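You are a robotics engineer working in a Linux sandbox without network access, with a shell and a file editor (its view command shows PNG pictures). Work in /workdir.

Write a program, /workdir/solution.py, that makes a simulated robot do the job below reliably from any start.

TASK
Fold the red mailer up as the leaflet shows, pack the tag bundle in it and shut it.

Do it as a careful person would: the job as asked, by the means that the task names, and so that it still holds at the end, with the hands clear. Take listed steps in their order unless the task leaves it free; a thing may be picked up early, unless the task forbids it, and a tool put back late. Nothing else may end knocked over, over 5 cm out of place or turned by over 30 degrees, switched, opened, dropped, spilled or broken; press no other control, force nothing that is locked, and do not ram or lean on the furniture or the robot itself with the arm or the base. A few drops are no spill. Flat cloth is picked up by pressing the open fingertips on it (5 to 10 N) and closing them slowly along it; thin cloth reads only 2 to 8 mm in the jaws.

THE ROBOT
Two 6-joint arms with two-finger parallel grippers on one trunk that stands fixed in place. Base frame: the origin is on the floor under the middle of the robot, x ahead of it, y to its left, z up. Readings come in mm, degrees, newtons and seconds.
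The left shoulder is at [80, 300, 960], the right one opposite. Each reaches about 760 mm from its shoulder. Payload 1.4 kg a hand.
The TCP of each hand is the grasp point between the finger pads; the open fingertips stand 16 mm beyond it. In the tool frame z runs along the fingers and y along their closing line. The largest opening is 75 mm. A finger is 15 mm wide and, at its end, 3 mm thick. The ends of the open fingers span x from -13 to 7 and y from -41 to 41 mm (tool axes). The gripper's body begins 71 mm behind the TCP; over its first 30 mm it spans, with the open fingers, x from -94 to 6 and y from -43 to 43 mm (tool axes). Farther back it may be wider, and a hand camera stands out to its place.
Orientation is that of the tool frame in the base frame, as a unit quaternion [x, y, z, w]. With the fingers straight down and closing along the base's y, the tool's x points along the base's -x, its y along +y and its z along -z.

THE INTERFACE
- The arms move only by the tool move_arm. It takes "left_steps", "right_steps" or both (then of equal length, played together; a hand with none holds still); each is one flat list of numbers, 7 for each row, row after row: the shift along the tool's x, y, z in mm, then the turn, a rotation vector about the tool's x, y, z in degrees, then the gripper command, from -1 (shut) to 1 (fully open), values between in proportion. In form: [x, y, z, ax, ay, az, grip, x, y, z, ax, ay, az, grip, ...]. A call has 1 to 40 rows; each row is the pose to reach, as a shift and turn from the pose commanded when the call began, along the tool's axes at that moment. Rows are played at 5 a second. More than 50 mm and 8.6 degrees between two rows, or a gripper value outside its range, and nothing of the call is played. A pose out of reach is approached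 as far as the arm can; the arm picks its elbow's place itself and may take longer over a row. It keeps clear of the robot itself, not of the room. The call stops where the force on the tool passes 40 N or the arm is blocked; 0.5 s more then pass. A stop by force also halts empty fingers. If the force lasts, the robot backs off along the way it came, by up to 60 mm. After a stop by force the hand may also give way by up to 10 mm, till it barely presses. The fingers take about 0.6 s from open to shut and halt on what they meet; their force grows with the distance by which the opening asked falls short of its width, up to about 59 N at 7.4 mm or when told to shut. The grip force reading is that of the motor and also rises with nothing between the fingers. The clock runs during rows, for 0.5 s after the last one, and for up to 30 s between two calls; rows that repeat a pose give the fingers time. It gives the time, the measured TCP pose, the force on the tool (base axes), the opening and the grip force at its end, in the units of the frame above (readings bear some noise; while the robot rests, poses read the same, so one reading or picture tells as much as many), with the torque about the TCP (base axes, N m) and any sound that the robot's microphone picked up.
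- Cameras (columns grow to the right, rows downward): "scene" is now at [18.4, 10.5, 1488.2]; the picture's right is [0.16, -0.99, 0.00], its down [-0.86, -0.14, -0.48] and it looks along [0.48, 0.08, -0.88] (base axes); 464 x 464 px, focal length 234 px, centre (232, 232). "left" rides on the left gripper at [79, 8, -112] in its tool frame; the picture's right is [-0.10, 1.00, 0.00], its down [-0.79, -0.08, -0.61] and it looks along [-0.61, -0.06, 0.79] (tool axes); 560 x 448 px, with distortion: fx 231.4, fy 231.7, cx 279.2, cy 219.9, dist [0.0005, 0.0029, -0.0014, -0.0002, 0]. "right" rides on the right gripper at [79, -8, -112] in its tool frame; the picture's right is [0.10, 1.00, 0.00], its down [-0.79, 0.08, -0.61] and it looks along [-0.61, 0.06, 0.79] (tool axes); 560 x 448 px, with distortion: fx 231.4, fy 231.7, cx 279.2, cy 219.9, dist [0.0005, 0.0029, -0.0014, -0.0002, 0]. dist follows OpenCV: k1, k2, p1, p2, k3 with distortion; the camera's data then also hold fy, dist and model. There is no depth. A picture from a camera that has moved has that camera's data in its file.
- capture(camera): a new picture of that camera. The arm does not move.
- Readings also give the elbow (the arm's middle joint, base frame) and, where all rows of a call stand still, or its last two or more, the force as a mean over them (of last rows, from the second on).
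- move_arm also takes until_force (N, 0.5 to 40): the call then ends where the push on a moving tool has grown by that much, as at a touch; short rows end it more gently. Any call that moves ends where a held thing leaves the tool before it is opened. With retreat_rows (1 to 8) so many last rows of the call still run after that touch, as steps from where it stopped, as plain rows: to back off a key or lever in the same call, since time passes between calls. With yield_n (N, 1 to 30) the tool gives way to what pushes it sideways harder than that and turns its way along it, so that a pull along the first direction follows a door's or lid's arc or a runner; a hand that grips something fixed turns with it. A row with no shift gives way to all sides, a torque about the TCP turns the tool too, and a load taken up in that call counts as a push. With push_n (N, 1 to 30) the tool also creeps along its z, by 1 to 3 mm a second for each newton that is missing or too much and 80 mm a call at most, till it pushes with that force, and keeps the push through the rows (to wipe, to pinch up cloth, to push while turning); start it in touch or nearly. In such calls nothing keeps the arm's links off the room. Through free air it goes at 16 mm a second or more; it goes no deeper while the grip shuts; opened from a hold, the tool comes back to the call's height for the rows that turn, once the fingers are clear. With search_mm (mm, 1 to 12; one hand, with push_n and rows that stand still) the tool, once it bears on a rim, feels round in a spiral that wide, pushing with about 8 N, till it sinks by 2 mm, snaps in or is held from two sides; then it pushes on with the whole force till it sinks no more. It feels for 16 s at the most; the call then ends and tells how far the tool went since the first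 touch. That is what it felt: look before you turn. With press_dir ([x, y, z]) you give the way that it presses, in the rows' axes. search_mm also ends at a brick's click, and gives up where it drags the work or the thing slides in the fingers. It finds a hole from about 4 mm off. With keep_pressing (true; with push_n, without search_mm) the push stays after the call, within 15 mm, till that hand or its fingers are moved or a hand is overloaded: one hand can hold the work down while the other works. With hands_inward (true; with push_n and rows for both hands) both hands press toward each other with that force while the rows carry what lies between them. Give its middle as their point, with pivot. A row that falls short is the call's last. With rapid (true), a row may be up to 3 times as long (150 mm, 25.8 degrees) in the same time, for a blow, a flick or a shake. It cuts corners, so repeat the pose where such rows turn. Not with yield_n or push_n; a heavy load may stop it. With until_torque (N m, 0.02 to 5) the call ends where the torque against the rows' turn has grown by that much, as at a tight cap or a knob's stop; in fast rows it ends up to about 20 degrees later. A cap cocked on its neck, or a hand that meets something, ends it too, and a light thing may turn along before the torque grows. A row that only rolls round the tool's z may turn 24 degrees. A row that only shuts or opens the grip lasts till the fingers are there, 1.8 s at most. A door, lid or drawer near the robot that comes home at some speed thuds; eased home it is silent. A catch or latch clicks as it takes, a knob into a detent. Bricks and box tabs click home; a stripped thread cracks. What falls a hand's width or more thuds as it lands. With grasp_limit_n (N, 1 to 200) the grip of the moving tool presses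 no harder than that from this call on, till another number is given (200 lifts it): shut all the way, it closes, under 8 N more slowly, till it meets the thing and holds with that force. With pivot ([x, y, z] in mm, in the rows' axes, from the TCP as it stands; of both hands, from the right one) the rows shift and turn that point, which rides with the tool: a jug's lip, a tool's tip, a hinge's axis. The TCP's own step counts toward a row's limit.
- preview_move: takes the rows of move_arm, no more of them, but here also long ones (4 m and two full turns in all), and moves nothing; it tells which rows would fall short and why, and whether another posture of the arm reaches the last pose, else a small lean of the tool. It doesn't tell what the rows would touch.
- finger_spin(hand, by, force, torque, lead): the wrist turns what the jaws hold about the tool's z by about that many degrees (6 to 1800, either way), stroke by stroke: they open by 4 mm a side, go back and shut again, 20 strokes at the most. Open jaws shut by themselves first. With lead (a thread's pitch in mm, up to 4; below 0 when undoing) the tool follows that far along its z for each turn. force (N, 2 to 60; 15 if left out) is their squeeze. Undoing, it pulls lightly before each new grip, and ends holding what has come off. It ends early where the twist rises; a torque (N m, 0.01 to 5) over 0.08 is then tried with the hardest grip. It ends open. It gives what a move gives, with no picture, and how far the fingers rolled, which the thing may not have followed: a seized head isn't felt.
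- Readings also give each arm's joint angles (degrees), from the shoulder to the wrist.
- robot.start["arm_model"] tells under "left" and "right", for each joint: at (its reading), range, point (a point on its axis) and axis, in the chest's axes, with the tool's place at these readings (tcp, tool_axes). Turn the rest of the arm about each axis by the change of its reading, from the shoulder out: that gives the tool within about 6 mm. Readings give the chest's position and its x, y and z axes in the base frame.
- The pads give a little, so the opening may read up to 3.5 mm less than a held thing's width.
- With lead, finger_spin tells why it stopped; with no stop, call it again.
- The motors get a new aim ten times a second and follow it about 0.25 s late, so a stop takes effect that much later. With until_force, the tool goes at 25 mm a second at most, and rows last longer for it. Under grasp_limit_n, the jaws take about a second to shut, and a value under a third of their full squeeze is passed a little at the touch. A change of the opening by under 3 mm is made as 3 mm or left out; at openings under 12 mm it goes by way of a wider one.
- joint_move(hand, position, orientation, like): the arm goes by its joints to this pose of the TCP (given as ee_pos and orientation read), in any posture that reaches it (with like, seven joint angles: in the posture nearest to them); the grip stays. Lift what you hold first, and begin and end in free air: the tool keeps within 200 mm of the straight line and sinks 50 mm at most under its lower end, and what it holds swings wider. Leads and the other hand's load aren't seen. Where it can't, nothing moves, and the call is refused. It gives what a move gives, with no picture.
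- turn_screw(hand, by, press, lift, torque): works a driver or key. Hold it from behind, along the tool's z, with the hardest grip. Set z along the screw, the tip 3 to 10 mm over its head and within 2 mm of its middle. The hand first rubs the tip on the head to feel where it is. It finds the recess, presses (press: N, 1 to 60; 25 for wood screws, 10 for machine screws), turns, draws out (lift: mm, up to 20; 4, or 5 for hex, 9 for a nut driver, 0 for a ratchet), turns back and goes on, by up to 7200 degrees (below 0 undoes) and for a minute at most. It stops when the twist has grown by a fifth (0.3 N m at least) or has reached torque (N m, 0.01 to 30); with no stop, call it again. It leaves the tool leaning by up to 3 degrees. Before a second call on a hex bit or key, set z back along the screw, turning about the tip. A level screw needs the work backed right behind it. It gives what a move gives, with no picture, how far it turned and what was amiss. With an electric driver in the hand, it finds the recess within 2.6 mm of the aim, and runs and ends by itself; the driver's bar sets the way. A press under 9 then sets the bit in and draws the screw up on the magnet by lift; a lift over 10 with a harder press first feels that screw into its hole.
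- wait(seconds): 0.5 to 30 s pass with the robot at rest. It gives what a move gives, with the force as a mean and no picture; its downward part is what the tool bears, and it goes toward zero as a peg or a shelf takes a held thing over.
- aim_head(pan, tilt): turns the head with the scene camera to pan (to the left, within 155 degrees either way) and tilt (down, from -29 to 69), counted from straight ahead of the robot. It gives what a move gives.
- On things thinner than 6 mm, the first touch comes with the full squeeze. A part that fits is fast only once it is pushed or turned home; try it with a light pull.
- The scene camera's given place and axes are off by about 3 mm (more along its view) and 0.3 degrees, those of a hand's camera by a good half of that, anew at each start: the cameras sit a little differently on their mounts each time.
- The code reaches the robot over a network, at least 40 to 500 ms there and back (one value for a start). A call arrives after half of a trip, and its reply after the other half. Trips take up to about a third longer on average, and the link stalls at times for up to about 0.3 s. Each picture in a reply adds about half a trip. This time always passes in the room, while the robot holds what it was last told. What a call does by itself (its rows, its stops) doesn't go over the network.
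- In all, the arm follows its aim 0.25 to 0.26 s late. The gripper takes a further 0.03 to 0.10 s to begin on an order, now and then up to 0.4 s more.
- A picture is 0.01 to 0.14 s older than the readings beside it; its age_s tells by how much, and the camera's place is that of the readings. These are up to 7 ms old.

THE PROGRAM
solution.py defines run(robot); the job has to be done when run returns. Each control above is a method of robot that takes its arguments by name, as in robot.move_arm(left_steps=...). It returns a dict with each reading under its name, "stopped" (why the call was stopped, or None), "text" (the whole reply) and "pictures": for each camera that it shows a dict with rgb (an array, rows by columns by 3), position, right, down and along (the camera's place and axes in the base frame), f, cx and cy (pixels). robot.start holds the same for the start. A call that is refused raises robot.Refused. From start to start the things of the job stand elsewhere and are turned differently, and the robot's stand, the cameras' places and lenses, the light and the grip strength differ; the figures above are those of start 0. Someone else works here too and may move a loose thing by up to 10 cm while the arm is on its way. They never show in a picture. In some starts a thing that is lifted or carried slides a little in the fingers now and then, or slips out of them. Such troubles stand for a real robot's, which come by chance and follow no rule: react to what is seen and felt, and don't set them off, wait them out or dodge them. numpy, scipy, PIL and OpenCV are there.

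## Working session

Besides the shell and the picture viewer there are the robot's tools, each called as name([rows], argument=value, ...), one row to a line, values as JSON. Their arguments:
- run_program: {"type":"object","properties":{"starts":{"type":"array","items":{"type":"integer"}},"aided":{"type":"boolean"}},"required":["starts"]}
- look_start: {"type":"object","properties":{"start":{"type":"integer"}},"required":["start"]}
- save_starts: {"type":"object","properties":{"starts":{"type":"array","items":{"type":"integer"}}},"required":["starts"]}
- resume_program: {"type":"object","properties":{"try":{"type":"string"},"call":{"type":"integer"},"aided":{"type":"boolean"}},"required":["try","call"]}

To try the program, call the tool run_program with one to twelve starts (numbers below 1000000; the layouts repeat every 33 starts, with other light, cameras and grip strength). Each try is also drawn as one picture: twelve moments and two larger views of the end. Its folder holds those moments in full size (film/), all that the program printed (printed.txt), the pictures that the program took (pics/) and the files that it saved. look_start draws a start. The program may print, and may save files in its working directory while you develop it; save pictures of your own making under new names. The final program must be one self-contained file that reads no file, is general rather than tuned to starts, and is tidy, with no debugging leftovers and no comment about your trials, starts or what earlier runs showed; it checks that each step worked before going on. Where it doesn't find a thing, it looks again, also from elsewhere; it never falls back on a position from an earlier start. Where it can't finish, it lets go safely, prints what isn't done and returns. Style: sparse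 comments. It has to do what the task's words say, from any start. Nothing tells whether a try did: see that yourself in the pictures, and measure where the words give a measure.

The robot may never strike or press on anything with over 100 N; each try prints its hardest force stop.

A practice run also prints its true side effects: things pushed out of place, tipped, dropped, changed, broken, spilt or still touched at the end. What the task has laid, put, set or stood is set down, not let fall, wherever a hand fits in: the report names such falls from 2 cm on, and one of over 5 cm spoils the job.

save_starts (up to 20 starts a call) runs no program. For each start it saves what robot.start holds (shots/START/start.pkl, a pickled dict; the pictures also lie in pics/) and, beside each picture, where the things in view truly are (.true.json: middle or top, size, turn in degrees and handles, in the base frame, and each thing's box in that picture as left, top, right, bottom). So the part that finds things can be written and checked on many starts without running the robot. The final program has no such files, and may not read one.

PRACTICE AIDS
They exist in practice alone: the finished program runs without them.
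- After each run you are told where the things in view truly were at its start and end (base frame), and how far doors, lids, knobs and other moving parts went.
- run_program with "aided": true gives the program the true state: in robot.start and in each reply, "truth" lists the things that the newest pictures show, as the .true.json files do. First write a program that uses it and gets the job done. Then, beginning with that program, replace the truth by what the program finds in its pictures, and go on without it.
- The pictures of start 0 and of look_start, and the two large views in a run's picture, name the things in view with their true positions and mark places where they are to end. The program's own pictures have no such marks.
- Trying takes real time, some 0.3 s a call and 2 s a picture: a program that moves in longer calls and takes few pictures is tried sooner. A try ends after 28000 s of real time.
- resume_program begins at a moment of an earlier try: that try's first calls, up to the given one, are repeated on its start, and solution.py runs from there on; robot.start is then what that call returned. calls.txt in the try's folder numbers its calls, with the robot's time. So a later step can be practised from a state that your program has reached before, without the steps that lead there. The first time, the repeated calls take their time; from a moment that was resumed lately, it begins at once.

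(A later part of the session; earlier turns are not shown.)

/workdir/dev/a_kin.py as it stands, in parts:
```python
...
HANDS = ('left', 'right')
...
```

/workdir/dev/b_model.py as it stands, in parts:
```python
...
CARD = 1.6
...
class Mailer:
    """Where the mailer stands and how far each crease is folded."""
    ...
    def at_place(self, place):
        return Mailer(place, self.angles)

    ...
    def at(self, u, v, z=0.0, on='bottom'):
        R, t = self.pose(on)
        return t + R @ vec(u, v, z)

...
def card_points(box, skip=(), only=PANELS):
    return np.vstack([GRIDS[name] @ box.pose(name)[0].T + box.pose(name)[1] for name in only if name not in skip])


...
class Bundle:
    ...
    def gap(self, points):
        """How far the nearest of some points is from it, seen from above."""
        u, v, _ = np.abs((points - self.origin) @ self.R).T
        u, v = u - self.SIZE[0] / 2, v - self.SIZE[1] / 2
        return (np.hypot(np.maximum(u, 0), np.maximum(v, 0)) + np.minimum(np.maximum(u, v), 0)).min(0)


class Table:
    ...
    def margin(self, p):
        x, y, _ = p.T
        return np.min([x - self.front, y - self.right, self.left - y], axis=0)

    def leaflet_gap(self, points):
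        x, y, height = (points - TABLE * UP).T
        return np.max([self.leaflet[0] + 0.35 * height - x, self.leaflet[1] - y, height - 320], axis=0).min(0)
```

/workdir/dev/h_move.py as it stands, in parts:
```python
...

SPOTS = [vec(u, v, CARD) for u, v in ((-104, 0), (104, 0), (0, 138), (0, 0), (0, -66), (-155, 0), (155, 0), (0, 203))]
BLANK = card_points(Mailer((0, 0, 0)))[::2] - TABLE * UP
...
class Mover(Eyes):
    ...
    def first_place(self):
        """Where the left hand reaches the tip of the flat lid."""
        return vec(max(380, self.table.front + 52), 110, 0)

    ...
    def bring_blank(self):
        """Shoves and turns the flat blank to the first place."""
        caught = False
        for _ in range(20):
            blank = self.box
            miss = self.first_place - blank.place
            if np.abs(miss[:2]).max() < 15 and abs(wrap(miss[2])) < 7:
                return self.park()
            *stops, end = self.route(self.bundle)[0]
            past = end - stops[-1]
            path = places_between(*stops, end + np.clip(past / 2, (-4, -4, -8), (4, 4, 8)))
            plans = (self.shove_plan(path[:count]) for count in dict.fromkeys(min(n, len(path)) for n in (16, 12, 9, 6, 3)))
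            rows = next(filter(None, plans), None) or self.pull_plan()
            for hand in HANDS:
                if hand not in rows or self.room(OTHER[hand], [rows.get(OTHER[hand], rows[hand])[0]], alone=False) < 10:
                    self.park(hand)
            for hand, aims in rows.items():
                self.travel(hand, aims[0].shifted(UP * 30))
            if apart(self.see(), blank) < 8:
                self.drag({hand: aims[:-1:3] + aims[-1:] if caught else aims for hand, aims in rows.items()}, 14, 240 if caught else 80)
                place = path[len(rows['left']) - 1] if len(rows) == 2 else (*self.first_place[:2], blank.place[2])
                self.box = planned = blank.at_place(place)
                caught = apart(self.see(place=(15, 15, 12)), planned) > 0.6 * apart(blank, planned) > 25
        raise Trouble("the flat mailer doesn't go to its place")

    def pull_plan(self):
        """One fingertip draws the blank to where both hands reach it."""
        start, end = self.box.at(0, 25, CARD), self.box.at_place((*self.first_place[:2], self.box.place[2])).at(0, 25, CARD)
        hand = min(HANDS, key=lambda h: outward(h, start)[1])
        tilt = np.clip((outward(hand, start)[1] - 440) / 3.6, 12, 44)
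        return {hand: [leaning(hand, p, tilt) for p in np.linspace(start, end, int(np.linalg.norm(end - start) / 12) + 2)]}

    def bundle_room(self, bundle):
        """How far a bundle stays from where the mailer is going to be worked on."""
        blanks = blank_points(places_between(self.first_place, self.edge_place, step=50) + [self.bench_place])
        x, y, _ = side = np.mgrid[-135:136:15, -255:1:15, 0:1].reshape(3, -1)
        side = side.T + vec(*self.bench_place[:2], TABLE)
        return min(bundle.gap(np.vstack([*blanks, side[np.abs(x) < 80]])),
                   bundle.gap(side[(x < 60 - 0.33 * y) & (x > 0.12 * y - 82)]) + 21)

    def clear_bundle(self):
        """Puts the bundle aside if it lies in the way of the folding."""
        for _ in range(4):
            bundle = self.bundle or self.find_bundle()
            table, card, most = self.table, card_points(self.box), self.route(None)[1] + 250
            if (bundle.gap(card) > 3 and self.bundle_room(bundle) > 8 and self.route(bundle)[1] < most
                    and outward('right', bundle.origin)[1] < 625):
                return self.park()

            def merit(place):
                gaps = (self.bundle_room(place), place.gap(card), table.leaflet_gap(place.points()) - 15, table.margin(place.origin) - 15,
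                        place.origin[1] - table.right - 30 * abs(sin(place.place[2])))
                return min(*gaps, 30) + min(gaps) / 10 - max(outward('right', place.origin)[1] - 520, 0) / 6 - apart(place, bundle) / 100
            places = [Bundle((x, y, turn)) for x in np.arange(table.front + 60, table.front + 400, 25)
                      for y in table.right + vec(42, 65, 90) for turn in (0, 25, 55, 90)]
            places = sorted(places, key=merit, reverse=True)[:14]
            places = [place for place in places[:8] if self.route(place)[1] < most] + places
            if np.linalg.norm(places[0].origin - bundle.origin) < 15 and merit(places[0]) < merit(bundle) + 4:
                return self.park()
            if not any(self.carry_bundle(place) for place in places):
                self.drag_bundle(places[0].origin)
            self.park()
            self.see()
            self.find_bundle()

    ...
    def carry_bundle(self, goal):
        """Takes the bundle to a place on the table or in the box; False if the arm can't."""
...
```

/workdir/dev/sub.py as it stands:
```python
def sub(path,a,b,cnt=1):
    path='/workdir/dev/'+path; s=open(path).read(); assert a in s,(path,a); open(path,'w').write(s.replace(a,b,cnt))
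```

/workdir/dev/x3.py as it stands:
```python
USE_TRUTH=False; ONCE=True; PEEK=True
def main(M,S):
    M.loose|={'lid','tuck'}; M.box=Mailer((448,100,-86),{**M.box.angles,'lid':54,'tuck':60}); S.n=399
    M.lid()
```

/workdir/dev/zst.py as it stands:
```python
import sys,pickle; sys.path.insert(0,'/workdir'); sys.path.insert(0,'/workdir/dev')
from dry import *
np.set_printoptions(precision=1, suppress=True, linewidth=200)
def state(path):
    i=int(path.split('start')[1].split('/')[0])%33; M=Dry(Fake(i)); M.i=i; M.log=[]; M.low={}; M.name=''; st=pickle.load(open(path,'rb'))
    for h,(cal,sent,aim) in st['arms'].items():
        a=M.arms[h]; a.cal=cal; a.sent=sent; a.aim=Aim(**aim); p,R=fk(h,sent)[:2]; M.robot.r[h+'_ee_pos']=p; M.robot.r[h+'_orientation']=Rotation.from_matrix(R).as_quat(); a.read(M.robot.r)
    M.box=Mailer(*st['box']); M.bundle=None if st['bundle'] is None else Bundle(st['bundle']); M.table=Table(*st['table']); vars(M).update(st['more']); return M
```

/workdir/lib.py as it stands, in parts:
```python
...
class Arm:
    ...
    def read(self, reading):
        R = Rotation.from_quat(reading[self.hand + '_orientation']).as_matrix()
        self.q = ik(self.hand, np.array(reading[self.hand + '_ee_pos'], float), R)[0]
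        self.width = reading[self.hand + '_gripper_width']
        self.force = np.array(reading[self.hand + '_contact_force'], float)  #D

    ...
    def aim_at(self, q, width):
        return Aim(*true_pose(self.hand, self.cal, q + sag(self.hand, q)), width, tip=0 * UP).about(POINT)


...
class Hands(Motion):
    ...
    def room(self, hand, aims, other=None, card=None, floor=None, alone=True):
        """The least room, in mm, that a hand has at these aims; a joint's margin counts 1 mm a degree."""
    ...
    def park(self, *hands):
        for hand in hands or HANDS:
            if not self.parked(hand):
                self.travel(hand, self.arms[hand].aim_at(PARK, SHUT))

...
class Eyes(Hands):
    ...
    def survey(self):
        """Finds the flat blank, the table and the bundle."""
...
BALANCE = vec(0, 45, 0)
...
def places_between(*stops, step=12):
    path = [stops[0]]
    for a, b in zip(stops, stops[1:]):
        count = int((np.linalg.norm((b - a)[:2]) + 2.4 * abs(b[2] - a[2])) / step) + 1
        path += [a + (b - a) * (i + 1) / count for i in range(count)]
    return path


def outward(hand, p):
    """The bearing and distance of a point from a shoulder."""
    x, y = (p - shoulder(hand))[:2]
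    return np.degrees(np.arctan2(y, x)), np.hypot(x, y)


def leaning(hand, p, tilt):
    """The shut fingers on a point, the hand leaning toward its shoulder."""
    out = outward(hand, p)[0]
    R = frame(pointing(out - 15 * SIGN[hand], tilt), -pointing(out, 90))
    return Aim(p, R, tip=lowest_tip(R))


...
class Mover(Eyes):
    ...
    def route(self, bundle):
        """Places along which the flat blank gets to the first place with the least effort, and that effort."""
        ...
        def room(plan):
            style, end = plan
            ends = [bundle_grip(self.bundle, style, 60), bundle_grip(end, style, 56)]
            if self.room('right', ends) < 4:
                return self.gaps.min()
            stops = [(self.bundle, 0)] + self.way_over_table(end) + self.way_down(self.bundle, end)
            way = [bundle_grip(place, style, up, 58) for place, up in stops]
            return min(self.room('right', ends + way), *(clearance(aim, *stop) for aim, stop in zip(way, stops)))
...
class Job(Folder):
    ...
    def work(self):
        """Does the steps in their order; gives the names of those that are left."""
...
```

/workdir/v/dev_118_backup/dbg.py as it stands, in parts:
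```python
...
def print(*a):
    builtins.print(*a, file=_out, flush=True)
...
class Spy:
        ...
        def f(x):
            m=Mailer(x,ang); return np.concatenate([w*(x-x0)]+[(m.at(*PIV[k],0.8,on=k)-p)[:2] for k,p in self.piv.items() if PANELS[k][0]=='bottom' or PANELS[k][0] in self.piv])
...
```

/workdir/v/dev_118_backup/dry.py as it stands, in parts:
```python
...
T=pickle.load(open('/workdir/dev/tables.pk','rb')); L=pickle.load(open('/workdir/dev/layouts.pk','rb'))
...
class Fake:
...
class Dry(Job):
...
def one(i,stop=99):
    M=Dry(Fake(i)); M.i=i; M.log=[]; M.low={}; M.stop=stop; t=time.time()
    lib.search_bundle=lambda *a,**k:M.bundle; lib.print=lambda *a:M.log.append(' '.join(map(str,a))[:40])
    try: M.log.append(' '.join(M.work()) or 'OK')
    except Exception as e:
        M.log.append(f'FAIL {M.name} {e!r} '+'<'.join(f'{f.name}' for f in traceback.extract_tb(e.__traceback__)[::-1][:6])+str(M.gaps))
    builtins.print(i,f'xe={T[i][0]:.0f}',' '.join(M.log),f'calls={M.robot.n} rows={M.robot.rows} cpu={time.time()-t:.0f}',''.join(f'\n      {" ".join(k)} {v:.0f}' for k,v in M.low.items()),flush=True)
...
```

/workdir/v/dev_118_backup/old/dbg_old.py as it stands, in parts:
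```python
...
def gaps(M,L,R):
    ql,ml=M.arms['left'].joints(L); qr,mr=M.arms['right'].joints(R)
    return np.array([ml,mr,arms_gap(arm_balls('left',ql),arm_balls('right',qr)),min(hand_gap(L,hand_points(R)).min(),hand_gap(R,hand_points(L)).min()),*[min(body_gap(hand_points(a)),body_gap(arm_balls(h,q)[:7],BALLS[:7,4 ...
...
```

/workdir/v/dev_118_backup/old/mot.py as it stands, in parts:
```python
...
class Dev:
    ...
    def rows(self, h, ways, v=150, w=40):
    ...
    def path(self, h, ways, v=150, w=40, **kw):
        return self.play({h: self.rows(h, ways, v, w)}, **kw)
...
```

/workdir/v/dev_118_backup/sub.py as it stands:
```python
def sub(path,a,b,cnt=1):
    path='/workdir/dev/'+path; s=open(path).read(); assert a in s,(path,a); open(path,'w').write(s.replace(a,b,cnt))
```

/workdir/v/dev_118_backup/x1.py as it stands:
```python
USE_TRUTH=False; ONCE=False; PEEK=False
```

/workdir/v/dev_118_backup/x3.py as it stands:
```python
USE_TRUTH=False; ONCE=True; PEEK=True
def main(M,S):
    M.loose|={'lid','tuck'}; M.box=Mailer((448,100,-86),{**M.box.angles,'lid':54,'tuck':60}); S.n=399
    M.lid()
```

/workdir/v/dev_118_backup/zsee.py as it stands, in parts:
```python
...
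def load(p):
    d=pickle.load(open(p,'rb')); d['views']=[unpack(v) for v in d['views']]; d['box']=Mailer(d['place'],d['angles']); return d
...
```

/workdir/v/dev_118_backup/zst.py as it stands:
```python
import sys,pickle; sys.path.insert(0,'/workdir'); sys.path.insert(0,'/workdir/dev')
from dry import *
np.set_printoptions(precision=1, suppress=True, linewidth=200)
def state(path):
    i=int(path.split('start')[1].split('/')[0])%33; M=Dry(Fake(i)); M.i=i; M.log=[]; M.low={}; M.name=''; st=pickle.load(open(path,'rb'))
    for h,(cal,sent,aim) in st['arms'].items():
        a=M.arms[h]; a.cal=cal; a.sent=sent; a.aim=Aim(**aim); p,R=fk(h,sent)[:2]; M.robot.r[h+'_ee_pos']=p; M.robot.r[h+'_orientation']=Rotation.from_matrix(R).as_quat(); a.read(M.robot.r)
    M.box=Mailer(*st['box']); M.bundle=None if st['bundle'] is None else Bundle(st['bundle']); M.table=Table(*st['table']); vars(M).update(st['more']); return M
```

```bash
cd /workdir && sed -i "s/lib.print=lambda \*a:M.log.append(' '.join(map(str,a))\[:40\])/lib.print=lambda *a:a[0].startswith(('    alongs','    reach')) or M.log.append(' '.join(map(str,a))[:40])/" dev/dry.py && grep -c FAIL v/d1.txt v/d2.txt; grep -h "Trouble\|Not done\|z2 " v/d1.txt v/d2.txt | cut -c1-60; grep -h "^      " v/d1.txt v/d2.txt | sort | uniq -c
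cat > dev/zr.py <<'E'
import sys; sys.path.insert(0,'/workdir/dev')
from zst import *
class R(Dry):
    def drag(s,rows,*f):
        s.log.append(f'\n    {len(rows)}h n={len(list(rows.values())[0])} from {s.box.place.round().astype(int)}'); Job.drag(s,rows,*f)
for i in map(int,sys.argv[1:]):
    M=R(Fake(i)); M.i=i; M.log=[]; M.low={}; M.stop=0; lib.search_bundle=lambda *a,**k:M.bundle
    M.work(); print(i,M.table.front,M.table.leaflet,M.box.place,*M.log)
    M.box=Mailer(L[i]['m']); print('   ',*[x.round().astype(int) for x in M.route(M.bundle)[0]])
E
python3 dev/zr.py 20 30 1
```

```text
v/d1.txt:0
v/d2.txt:0
20 xe=417 v3 v3 carry[ 652. -130.    0.] . . z2 . . . v5 v5 
5 xe=370 v3 v3 z22 . z2 . . v5 v5 R14@589     alongs [14. 26
      3       front wal front_wall l bodyH 1
      1       front wal front_wall l bodyH 2
20 417.253363471821 [ 807.3 -108.2] [466.3 110.   -5.7] v3 v3 carry[ 652.3 -130.     0. ] 
    2h n=9 from [564 176  66] 
    2h n=3 from [529 170  45] 
    1h n=8 from [520 165  39] 
    2h n=6 from [469 110  39] 
    2h n=3 from [479 110  19] 
    2h n=6 from [475 110  11] v5 v5 R29@616
    [564 176  66] [529 170  45] [493 150  22] [469 110   0]
30 419.3965661083336 [789.4 -93.4] [471.4 110.    5.1] v3 v3 
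    1h n=13 from [498 155 -83] 
    2h n=16 from [498 155 -83] 
    2h n=6 from [471 110 -33] 
    2h n=5 from [471 110 -10] v5 v5 R40@612
    [498 155 -83] [471 110 -60] [471 110 -38] [471 110 -15] [471 110   0]
1 371.42121575645336 [781.4 -45.2] [419.4 106.    2.3] v3 v3 carry[ 606.4 -105.    25. ] 
    2h n=12 from [ 489  232 -101] 
    2h n=16 from [483 210 -62] 
    2h n=6 from [451 155 -17] 
    2h n=5 from [435 131  -5] v5 v5 R30@580
    [ 489  232 -101] [483 210 -75] [483 210 -52] [471 190 -30] [423 110   0]
```

```bash
cd /workdir && python3 dev/zr.py 5; cat > /tmp/g.py <<'E'
import sys; sys.path.insert(0,'/workdir/dev')
from zst import *
M=Dry(Fake(20)); M.i=20; M.log=[]; M.low={}; M.stop=0; M.name=''; M.survey(); M.bundle=Bundle((652,-130,0)); M.box=Mailer((520,165,39)); self=M
stops=M.route(M.bundle)[0]; print(stops); path=places_between(*stops)[:3]
checked = [Mailer(path[i]) for i in np.linspace(0, len(path) - 1, 5).astype(int)]; things=M.bundle.points(); middle=self.box.at(*BALANCE)
for spots in ((a, b) for a in SPOTS for b in SPOTS if np.linalg.norm(a - b) > 145):
    points = np.array([[blank.at(*spot) for spot in spots] for blank in checked])
    far = [max(outward(hand, p[k])[1] for p in points) for k, hand in enumerate(HANDS)]
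    if (points[:, 0, 1] - points[:, 1, 1]).min() < 22 or self.table.margin(points).min() < 0 or max(far)>680: continue
    tilts = [np.clip((d - 440) / 3.6, 12, 44) for d in far]
    aims = [[leaning(hand, p[k], tilts[k]) for k, hand in enumerate(HANDS)] for p in points]
    a,b=aims[0]; self.room('left',[a],b,things); g=self.gaps.round(); self.room('right',[b],a,things)
    print(spots[0][:2],spots[1][:2],np.round(far),self.table.margin(points).min().round(),self.table.margin(middle + points - points[0]).min().round(),g[:4],self.gaps.round()[:4])
E
python3 /tmp/g.py
```

```text
5 370.4588541326142 [790.5   7. ] [422.5 110.   -7. ] v3 v3 
    1h n=13 from [536 289  25] 
    2h n=3 from [536 289  25] 
    1h n=18 from [527 276  23] 
    2h n=3 from [422 110  23] 
    2h n=6 from [422 110  14] v5 v5 R14@589
    [536 289  25] [494 230  15] [458 170   8] [422 110   0]
[array([520., 165.,  39.]), array([481.3, 130. ,  15. ]), array([469.3, 110. ,   0. ])]
[104.   0.] [-104.    0.] [545. 551.] 9.0 61.0 [ 33. 102.  69.  60.] [ 33. 102.  60.  69.]
[  0. 138.] [-104.    0.] [376. 551.] 9.0 61.0 [ 64. 102.  80.  53.] [ 33. 102.  53.  80.]
[  0. 138.] [  0. -66.] [376. 650.] 16.0 62.0 [ 64. 121.  88.  94.] [ 10. 121.  94.  88.]
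[155.   0.] [-104.    0.] [583. 551.] 9.0 61.0 [ 36. 137.  99.  94.] [ 33. 137.  94.  99.]
[155.   0.] [0. 0.] [583. 654.] 95.0 67.0 [36. 90. 61. 54.] [ 8. 90. 54. 61.]
[155.   0.] [  0. -66.] [583. 650.] 132.0 62.0 [ 36. 126.  98.  78.] [ 10. 126.  78.  98.]
```

```bash
cd /workdir && cat > /tmp/e.py <<'E'
import sys; sys.path.insert(0,'/workdir/dev')
from sub import sub
sub('h_move.py','(-155, 0), (155, 0), (0, 203))]','(-155, 0), (155, 0), (0, 203), (-55, 0), (55, 0))]')
sub('h_move.py','''            rows = next(filter(None, plans), None) or self.pull_plan()
''','''            rows = next(filter(None, plans), None)
            if rows is None:
                path = places_between(blank.place, blank.place + np.clip(miss, (-45, -90, 0), (45, 90, 0)))
                rows = self.pull_plan(path)
''')
sub('h_move.py','''                place = path[len(rows['left']) - 1] if len(rows) == 2 else (*self.first_place[:2], blank.place[2])
                self.box = planned = blank.at_place(place)
''','''                self.box = planned = blank.at_place(path[max(map(len, rows.values())) - 1])
''')
s=open('/workdir/dev/h_move.py').read()
a=s.index('    def pull_plan('); b=s.index('    def bundle_room(')
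s=s[:a]+'''    def pull_plan(self, path):
        """One fingertip draws the blank toward where both hands reach it."""
        points = [Mailer(place).at(0, 25, CARD) for place in path]
        hand = min(HANDS, key=lambda h: outward(h, points[0])[1])
        tilt = np.clip((outward(hand, points[0])[1] - 440) / 3.6, 12, 44)
        return {hand: [leaning(hand, p, tilt) for p in points]}

'''+s[b:]
open('/workdir/dev/h_move.py','w').write(s)
E
python3 /tmp/e.py && ./mk.sh dev/x1.py && python3 dev/zr.py 5 20 29 17 23
cat > dev/mc.py <<'E'
"""mc.py mode seed0 seed1 : mode r = random blank places (prepare only); c = random arm errors (whole job)"""
import sys; sys.path.insert(0,'/workdir/dev')
from zst import *
A=np.array([c for v in pickle.load(open('/workdir/dev/cals.pk','rb')).values() for c in v])
class R(Dry):
    def survey(s):
        super().survey(); g=s.rng
        for a in s.arms.values():
            a.cal=A.mean(0)+1.15*(g.multivariate_normal(A.mean(0),np.cov(A.T))-A.mean(0)); a.aim=a.aim_at(a.sent,a.aim.width)
        if s.mode=='r':
            while True:
                m=Mailer((s.table.front+g.uniform(70,220),g.uniform(-90,300),g.uniform(-180,180))); P=card_points(m)
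                if s.table.margin(P).min()>-8 and s.table.leaflet_gap(P)>-10 and s.bundle.gap(P)>3 and m.place[0]<590: break
            s.box=m
        s.log.append(f'{s.box.place.round().astype(int)}')
    def drag(s,rows,*f):
        s.worst=min(s.worst,s.table.margin(s.box.at(*BALANCE))); super().drag(rows,*f)
mode=sys.argv[1]
for seed in range(int(sys.argv[2]),int(sys.argv[3])):
    i=seed%33; M=R(Fake(i)); M.i=i; M.log=[]; M.low={}; M.stop=0 if mode=='r' else 99; M.mode=mode; M.rng=np.random.default_rng(seed); M.worst=999
    lib.search_bundle=lambda *a,**k:M.bundle; lib.print=lambda *a:a[0].startswith(('    alongs','    reach')) or M.log.append(' '.join(map(str,a)).strip()[:40])
    try: M.log.append(' '.join(M.work()) or 'OK')
    except Exception as e: M.log.append(f'FAIL {M.name} {e!r} '+'<'.join(f.name for f in traceback.extract_tb(e.__traceback__)[::-1][:6])+str(M.gaps))
    builtins.print(seed,i,f'xe={T[i][0]:.0f} w{M.worst:.0f}',' '.join(x[:1] if x.startswith('carry') else x for x in M.log if x[0]!='v'),''.join(f'\n      {" ".join(k)} {v:.0f}' for k,v in M.low.items()),flush=True)
E
export OMP_NUM_THREADS=1; (python3 dev/mc.py r 0 33 > v/m1.txt 2>&1 & python3 dev/mc.py r 33 66 > v/m2.txt 2>&1; wait); cat v/m1.txt v/m2.txt | sed 's/\. /./g; s/  */ /g; s/xe=//' | cut -c1-200 | tr '\n' ';'
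```

```text
5 370.4588541326142 [790.5   7. ] [418.5 106.    0. ] v3 v3 
    1h n=13 from [536 289  25] 
    2h n=3 from [536 289  25] 
    1h n=10 from [527 276  23] 
    2h n=12 from [482 186  23] 
    2h n=5 from [446 130   0] v5 v5 R14@589
    [536 289  25] [494 230  15] [458 170   8] [422 110   0]
20 417.253363471821 [ 807.3 -108.2] [471.3 112.    3.5] v3 v3 carry[ 652.3 -130.     0. ] 
    2h n=9 from [564 176  66] 
    2h n=12 from [529 170  45] 
    2h n=9 from [486 138  14] 
    2h n=4 from [465 106  -7] v5 v5 R29@616
    [564 176  66] [529 170  45] [493 150  22] [469 110   0]
29 271.55680635125475 [ 631.6 -139.6] [380.  110.  356.2] v3 v3 carry[ 556.6 -105.    90. ] 
    2h n=16 from [463 235 177] 
    2h n=16 from [404 170 210] 
    2h n=16 from [380 110 255] 
    2h n=11 from [380 110 322] 
    2h n=4 from [380 110 368] v5 v5 R16@533
    [463 235 177] [428 210 188] [404 170 210] [392 150 232] [380 110 255] [380 110 278] [380 110 300] [380 110 322] [380 110 345] [380 110 360]
17 319.2637432856836 [707.3 -21.9] [376.  106.  360.8] v3 v3 
    2h n=16 from [478 256 179] 
    2h n=16 from [442 210 221] 
    2h n=16 from [440 210 288] 
    2h n=9 from [415 169 340] 
    2h n=4 from [389 127 358] v5 v5 R10@568
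    [478 256 179] [452 210 202] [440 210 225] [440 210 248] [440 210 270] [440 210 292] [440 210 315] [416 170 338] [380 110 360]
23 369.55105446839286 [747.6  -4.1] [417.6 106.    0.7] v3 v3 
    1h n=13 from [ 500  230 -139] 
    2h n=16 from [ 500  230 -139] 
    2h n=16 from [482 210 -84] 
    2h n=12 from [465 183 -27] 
    2h n=4 from [430 126  -1] v5 v5 R16@578
    [ 500  230 -139] [ 482  210 -120] [482 210 -98] [482 210 -75] [482 210 -52] [470 190 -30] [422 110   0]
0 0 222 w150 [ 337 172 -108] c c ..R0@281 OK ;1 1 371 w96 [ 544 217 -111] c ...R30@580 OK ;2 2 318 w113 [463 180 -58] z19 ..R30@586 OK ; finding t drag r margin 3;3 3 269 w145 [383 250 -81] c ..R27@539 OK ;4 4 220 w164 [345 105 -59] c .R36@528 OK ;5 5 370 w97 [ 569 233 -130] z22 ....R14@589 OK ;6 6 270 w197 [477 209 12] c .R16@532 OK ;7 7 317 w77 [ 483 199 -147] ....R76@557 OK ;8 8 319 w92 [ 496 248 -161] ....R15@542 OK ;9 9 268 w114 [457 146 26] c ..R35@527 OK ;10 10 318 w79 [498 136 -18] c ..R49@522 OK ;11 11 271 w111 [490 89 69] c ...R37@530 OK ;12 12 270 w162 [424 263 -78] c ..R29@540 OK ;13 13 320 w108 [533 167 -16] c ..R37@570 OK ;14 14 319 w180 [538 240 -25] c z2 .R27@539 OK ;15 15 319 w117 [519 266 -53] c z2 ..R27@539 OK ;16 16 269 w113 [469 262 166] c .....R16@531 OK ;17 17 319 w101 [444 207 -57] ..R10@568 OK ;18 18 369 w61 [579 191 55] ...R37@621 OK ;19 19 320 w52 [518 242 -25] z19 z19 z19 z19 z2 ..z19 z19 z19 z19 R2@598 OK ;20 20 417 w61 [514 201 -91] c ....R29@616 OK ;21 21 319 w99 [496 136 -35] ..R25@578 OK ;22 22 372 w81 [570 193 -29] z19 z2 ..R11@590 OK ; finding t bring_blank r links 3; finding t drag l links 3; finding t drag r links 3;23 23 370 w96 [ 571 202 -145] z19 ....R16@578 OK ;24 24 221 w147 [329 168 -91] c ...R27@501 OK ;25 25 267 w107 [ 386 260 -115] ....R32@613 OK ;26 26 322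 w81 [508 183 -95] ...R32@570 OK ;27 27 219 w155 [348 177 -75] c ...R28@539 OK ;28 28 320 w90 [ 519 228 -156] ....R59@597 OK ;29 29 272 w102 [366 167 -95] c ...R16@533 OK ;30 30 419 w71 [549 281 -62] c z2 ..R28@618 OK ;31 31 269 w204 [474 238 1] c .R39@578 OK ; finding t drag r bodyH 1;32 32 269 w105 [397 228 -77] c ...R28@539 OK ;33 0 222 w144 [438 120 49] c c ..R0@281 OK ;34 1 371 w65 [583 274 122] c .z2 ....R30@580 OK ;35 2 318 w103 [ 468 242 -110] z19 ...R30@586 OK ;36 3 269 w119 [380 91 -69] c ..R28@563 OK ;37 4 220 w130 [425 182 135] c ....R36@528 OK ;38 5 370 w67 [ 546 277 -127] z22 .....R14@589 OK ;39 6 270 w149 [410 206 -95] c ..R16@532 OK ;40 7 317 w57 [427 -1 -75] ....R76@557 OK ;41 8 319 w108 [518 127 140] ...R15@542 OK ;42 9 268 w114 [455 89 25] c ..R35@527 OK ;43 10 318 w73 [514 87 27] c ..R49@522 OK ;44 11 271 w103 [ 438 114 -139] c ....R37@530 OK ;45 12 270 w121 [ 394 180 -104] c ...R29@540 OK ;46 13 320 w96 [525 65 10] c ..R37@570 OK ;47 14 319 w125 [538 242 61] c ..R31@570 OK ;48 15 319 w93 [517 263 136] c ....R27@539 OK ;49 16 269 w114 [453 113 138] c ....R16@531 OK ;50 17 319 w63 [516 99 38] ...R10@568 OK ;51 18 369 w85 [560 101 -29] ..R37@621 OK ;52 19 320 w57 [ 440 171 -104] z19 z19 z19 z19 ...z19 z19 z19 z19 R2@598 OK ;53 20 417 w75 [570 138 -44] z22 ..R24@610 OK ;54 21 319 w75 [455 228 -79] ...R25@578 OK ;55 22 372 w116 [557 189 12] z19 ..R11@590 OK ;56 23 370 w68 [560 100 -16] z19 ..R16@578 OK ;57 24 221 w150 [329 145 -85] c ...R27@501 OK ;58 25 267 w150 [ 459 222 -135] ...R32@613 OK ;59 26 322 w128 [538 -30 7] ..R32@570 OK ;60 27 219 w152 [335 118 -76] c ...R28@539 OK ;61 28 320 w68 [ 505 162 -140] ....R59@597 OK ;62 29 272 w115 [367 283 -82] c ...R16@533 OK ;63 30 419 w59 [ 569 252 -120] z19 .....R40@612 OK ;64 31 269 w137 [452 241 -38] c ..R39@578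 OK ;65 32 269 w101 [466 114 -20] c ..R28@558 OK ;
```

```bash
cd /workdir && cat > /tmp/g.py <<'E'
import sys; sys.path.insert(0,'/workdir/dev')
from zst import *
class R(Dry):
    def drag_bundle(s,goal):
        a=s.bundle; super().drag_bundle(goal); print('drag',a.place.round(),'goal',goal.round(),'->',s.bundle.place.round(),'room',round(s.bundle_room(s.bundle)),round(outward('right',s.bundle.origin)[1]),round(s.route(s.bundle)[1]-s.route(None)[1]))
M=R(Fake(19)); M.i=19; M.log=[]; M.low={}; M.stop=0; lib.search_bundle=lambda *a,**k:M.bundle
M.work(); print(vars(M.table),M.log)
E
python3 /tmp/g.py; grep -h -B1 -A1 "bundle \[" runs/106_start19/out.txt | cut -c1-120 | head -24; grep -c move_arm runs/117_start778/calls.txt
```

```text
drag [717. -10. 155.] goal [605. -55. 740.] -> [605. -55. 155.] room 2 598 0
{'front': np.float64(320.07454036400173), 'right': -120, 'left': 560, 'leaflet': array([704.1,  85.2])} ['v3', 'v3', 'z19', 'carry[605.1 -55.   25. ]', '.', '.', '.', 'v5', 'v5', 'R29@598']
 3 stock [ 457.4  194.9 -115.6] [-0.5  1.6 -0.1] table 320 -116 562 [690.  88.]
   3 bundle [715.  -7. 156.] 0.71 [-1.5  1.4  1.1] ([717.0, -10.0, 751.0], 0)
 4 calibrate s [ 457.  195. -116.] e[-0.1 -0.   0. ] 0.98/313 
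--
 20 stock [ 456.6  191.7 -115.8] [-1.3 -1.5 -0.3] table 318 -118 556 [688.  84.]
   20 bundle [712. -12. 156.] 0.71 [-3.7 -0.5  1.3] ([717.0, -10.0, 751.0], 0)
   22 bundle [704.  -11.  157.5] 0.76 [-11.7   0.5   2.8] ([717.0, -10.0, 751.0], 0)
   27 bundle [611. -49. 162.] 0.73 [-3.7  0.5  0.3] ([616.0, -48.0, 751.0], 0)
 28 clear_bundle s [ 456.  192. -116.] e[-0.3 -0.1  0. ] 0.98/313 
   29 bundle [611.  -50.  160.5] 0.73 [-3.7 -0.5 -1.2] ([616.0, -48.0, 751.0], 0)
   31 bundle [612. -49. 162.] 0.87 [-2.7  0.5  0.3] ([616.0, -48.0, 751.0], 0)
 39 clear_bundle s [ 457.  192. -116.] e[-0.  -0.1  0. ] 0.98/313 
   40 bundle [ 602.  -51. -156.] 0.75 [-3.7  0.5 -0.7] ([607.0, -50.0, 751.0], 0)
 45 bring_blank slr [ 457.  192. -116.] e[0.3 0.5 0. ] 0.93/454 
--
 100 stock [370.4 122.9  -3.9] [-0.8 -2.1 -0.1] table 320 -122 558 [688.  82.]
   100 bundle [ 603.  -53. -156.] 0.74 [-3.2 -0.9 -0.9] ([607.0, -50.0, 751.0], 0)
== 1 back wall call 100 t=194 cpu=14
--
== 7 packing the tag bundle call 291 t=537 cpu=23
   292 bundle [ 603.  -52. -156.] 0.74 [-3.2  0.1 -0.9] ([607.0, -50.0, 751.0], 0)
   294 bundle [ 603.  -56. -156.] 0.92 [-3.2 -3.9 -0.9] ([607.0, -50.0, 751.0], 0)
 299 carry_bundle sr [413.  98. -90.] e[ 0.  -0.9  0.1] 0.90/473 lid=-16 Ri=90/83
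 304 pack s [415. 100. -90.] e[ 0.1 -0.1 -0.3] 0.99/359 lid=-19?
233
```

```bash
cd /workdir && cat > /tmp/e.py <<'E'
import sys; sys.path.insert(0,'/workdir/dev')
from sub import sub
sub('h_move.py','''            if np.linalg.norm(places[0].origin - bundle.origin) < 15 and merit(places[0]) < merit(bundle) + 4:
                return self.park()
            if not any(self.carry_bundle(place) for place in places):
''','''            there = np.linalg.norm(places[0].origin - bundle.origin) < 15
            if there and merit(places[0]) < merit(bundle) + 4:
                return self.park()
            if not any(self.carry_bundle(place) for place in places):
                if there:
                    return self.park()
''')
E
python3 /tmp/e.py; echo "USE_TRUTH=False; ONCE=False; PEEK=False; STOP=0; SAVE=False" > dev/x3.py; ./mk.sh dev/x3.py
export OMP_NUM_THREADS=1; nohup python3 dev/mc.py c 100 166 > v/m1.txt 2>&1 &
sleep 1
```

```text
(no output)
```

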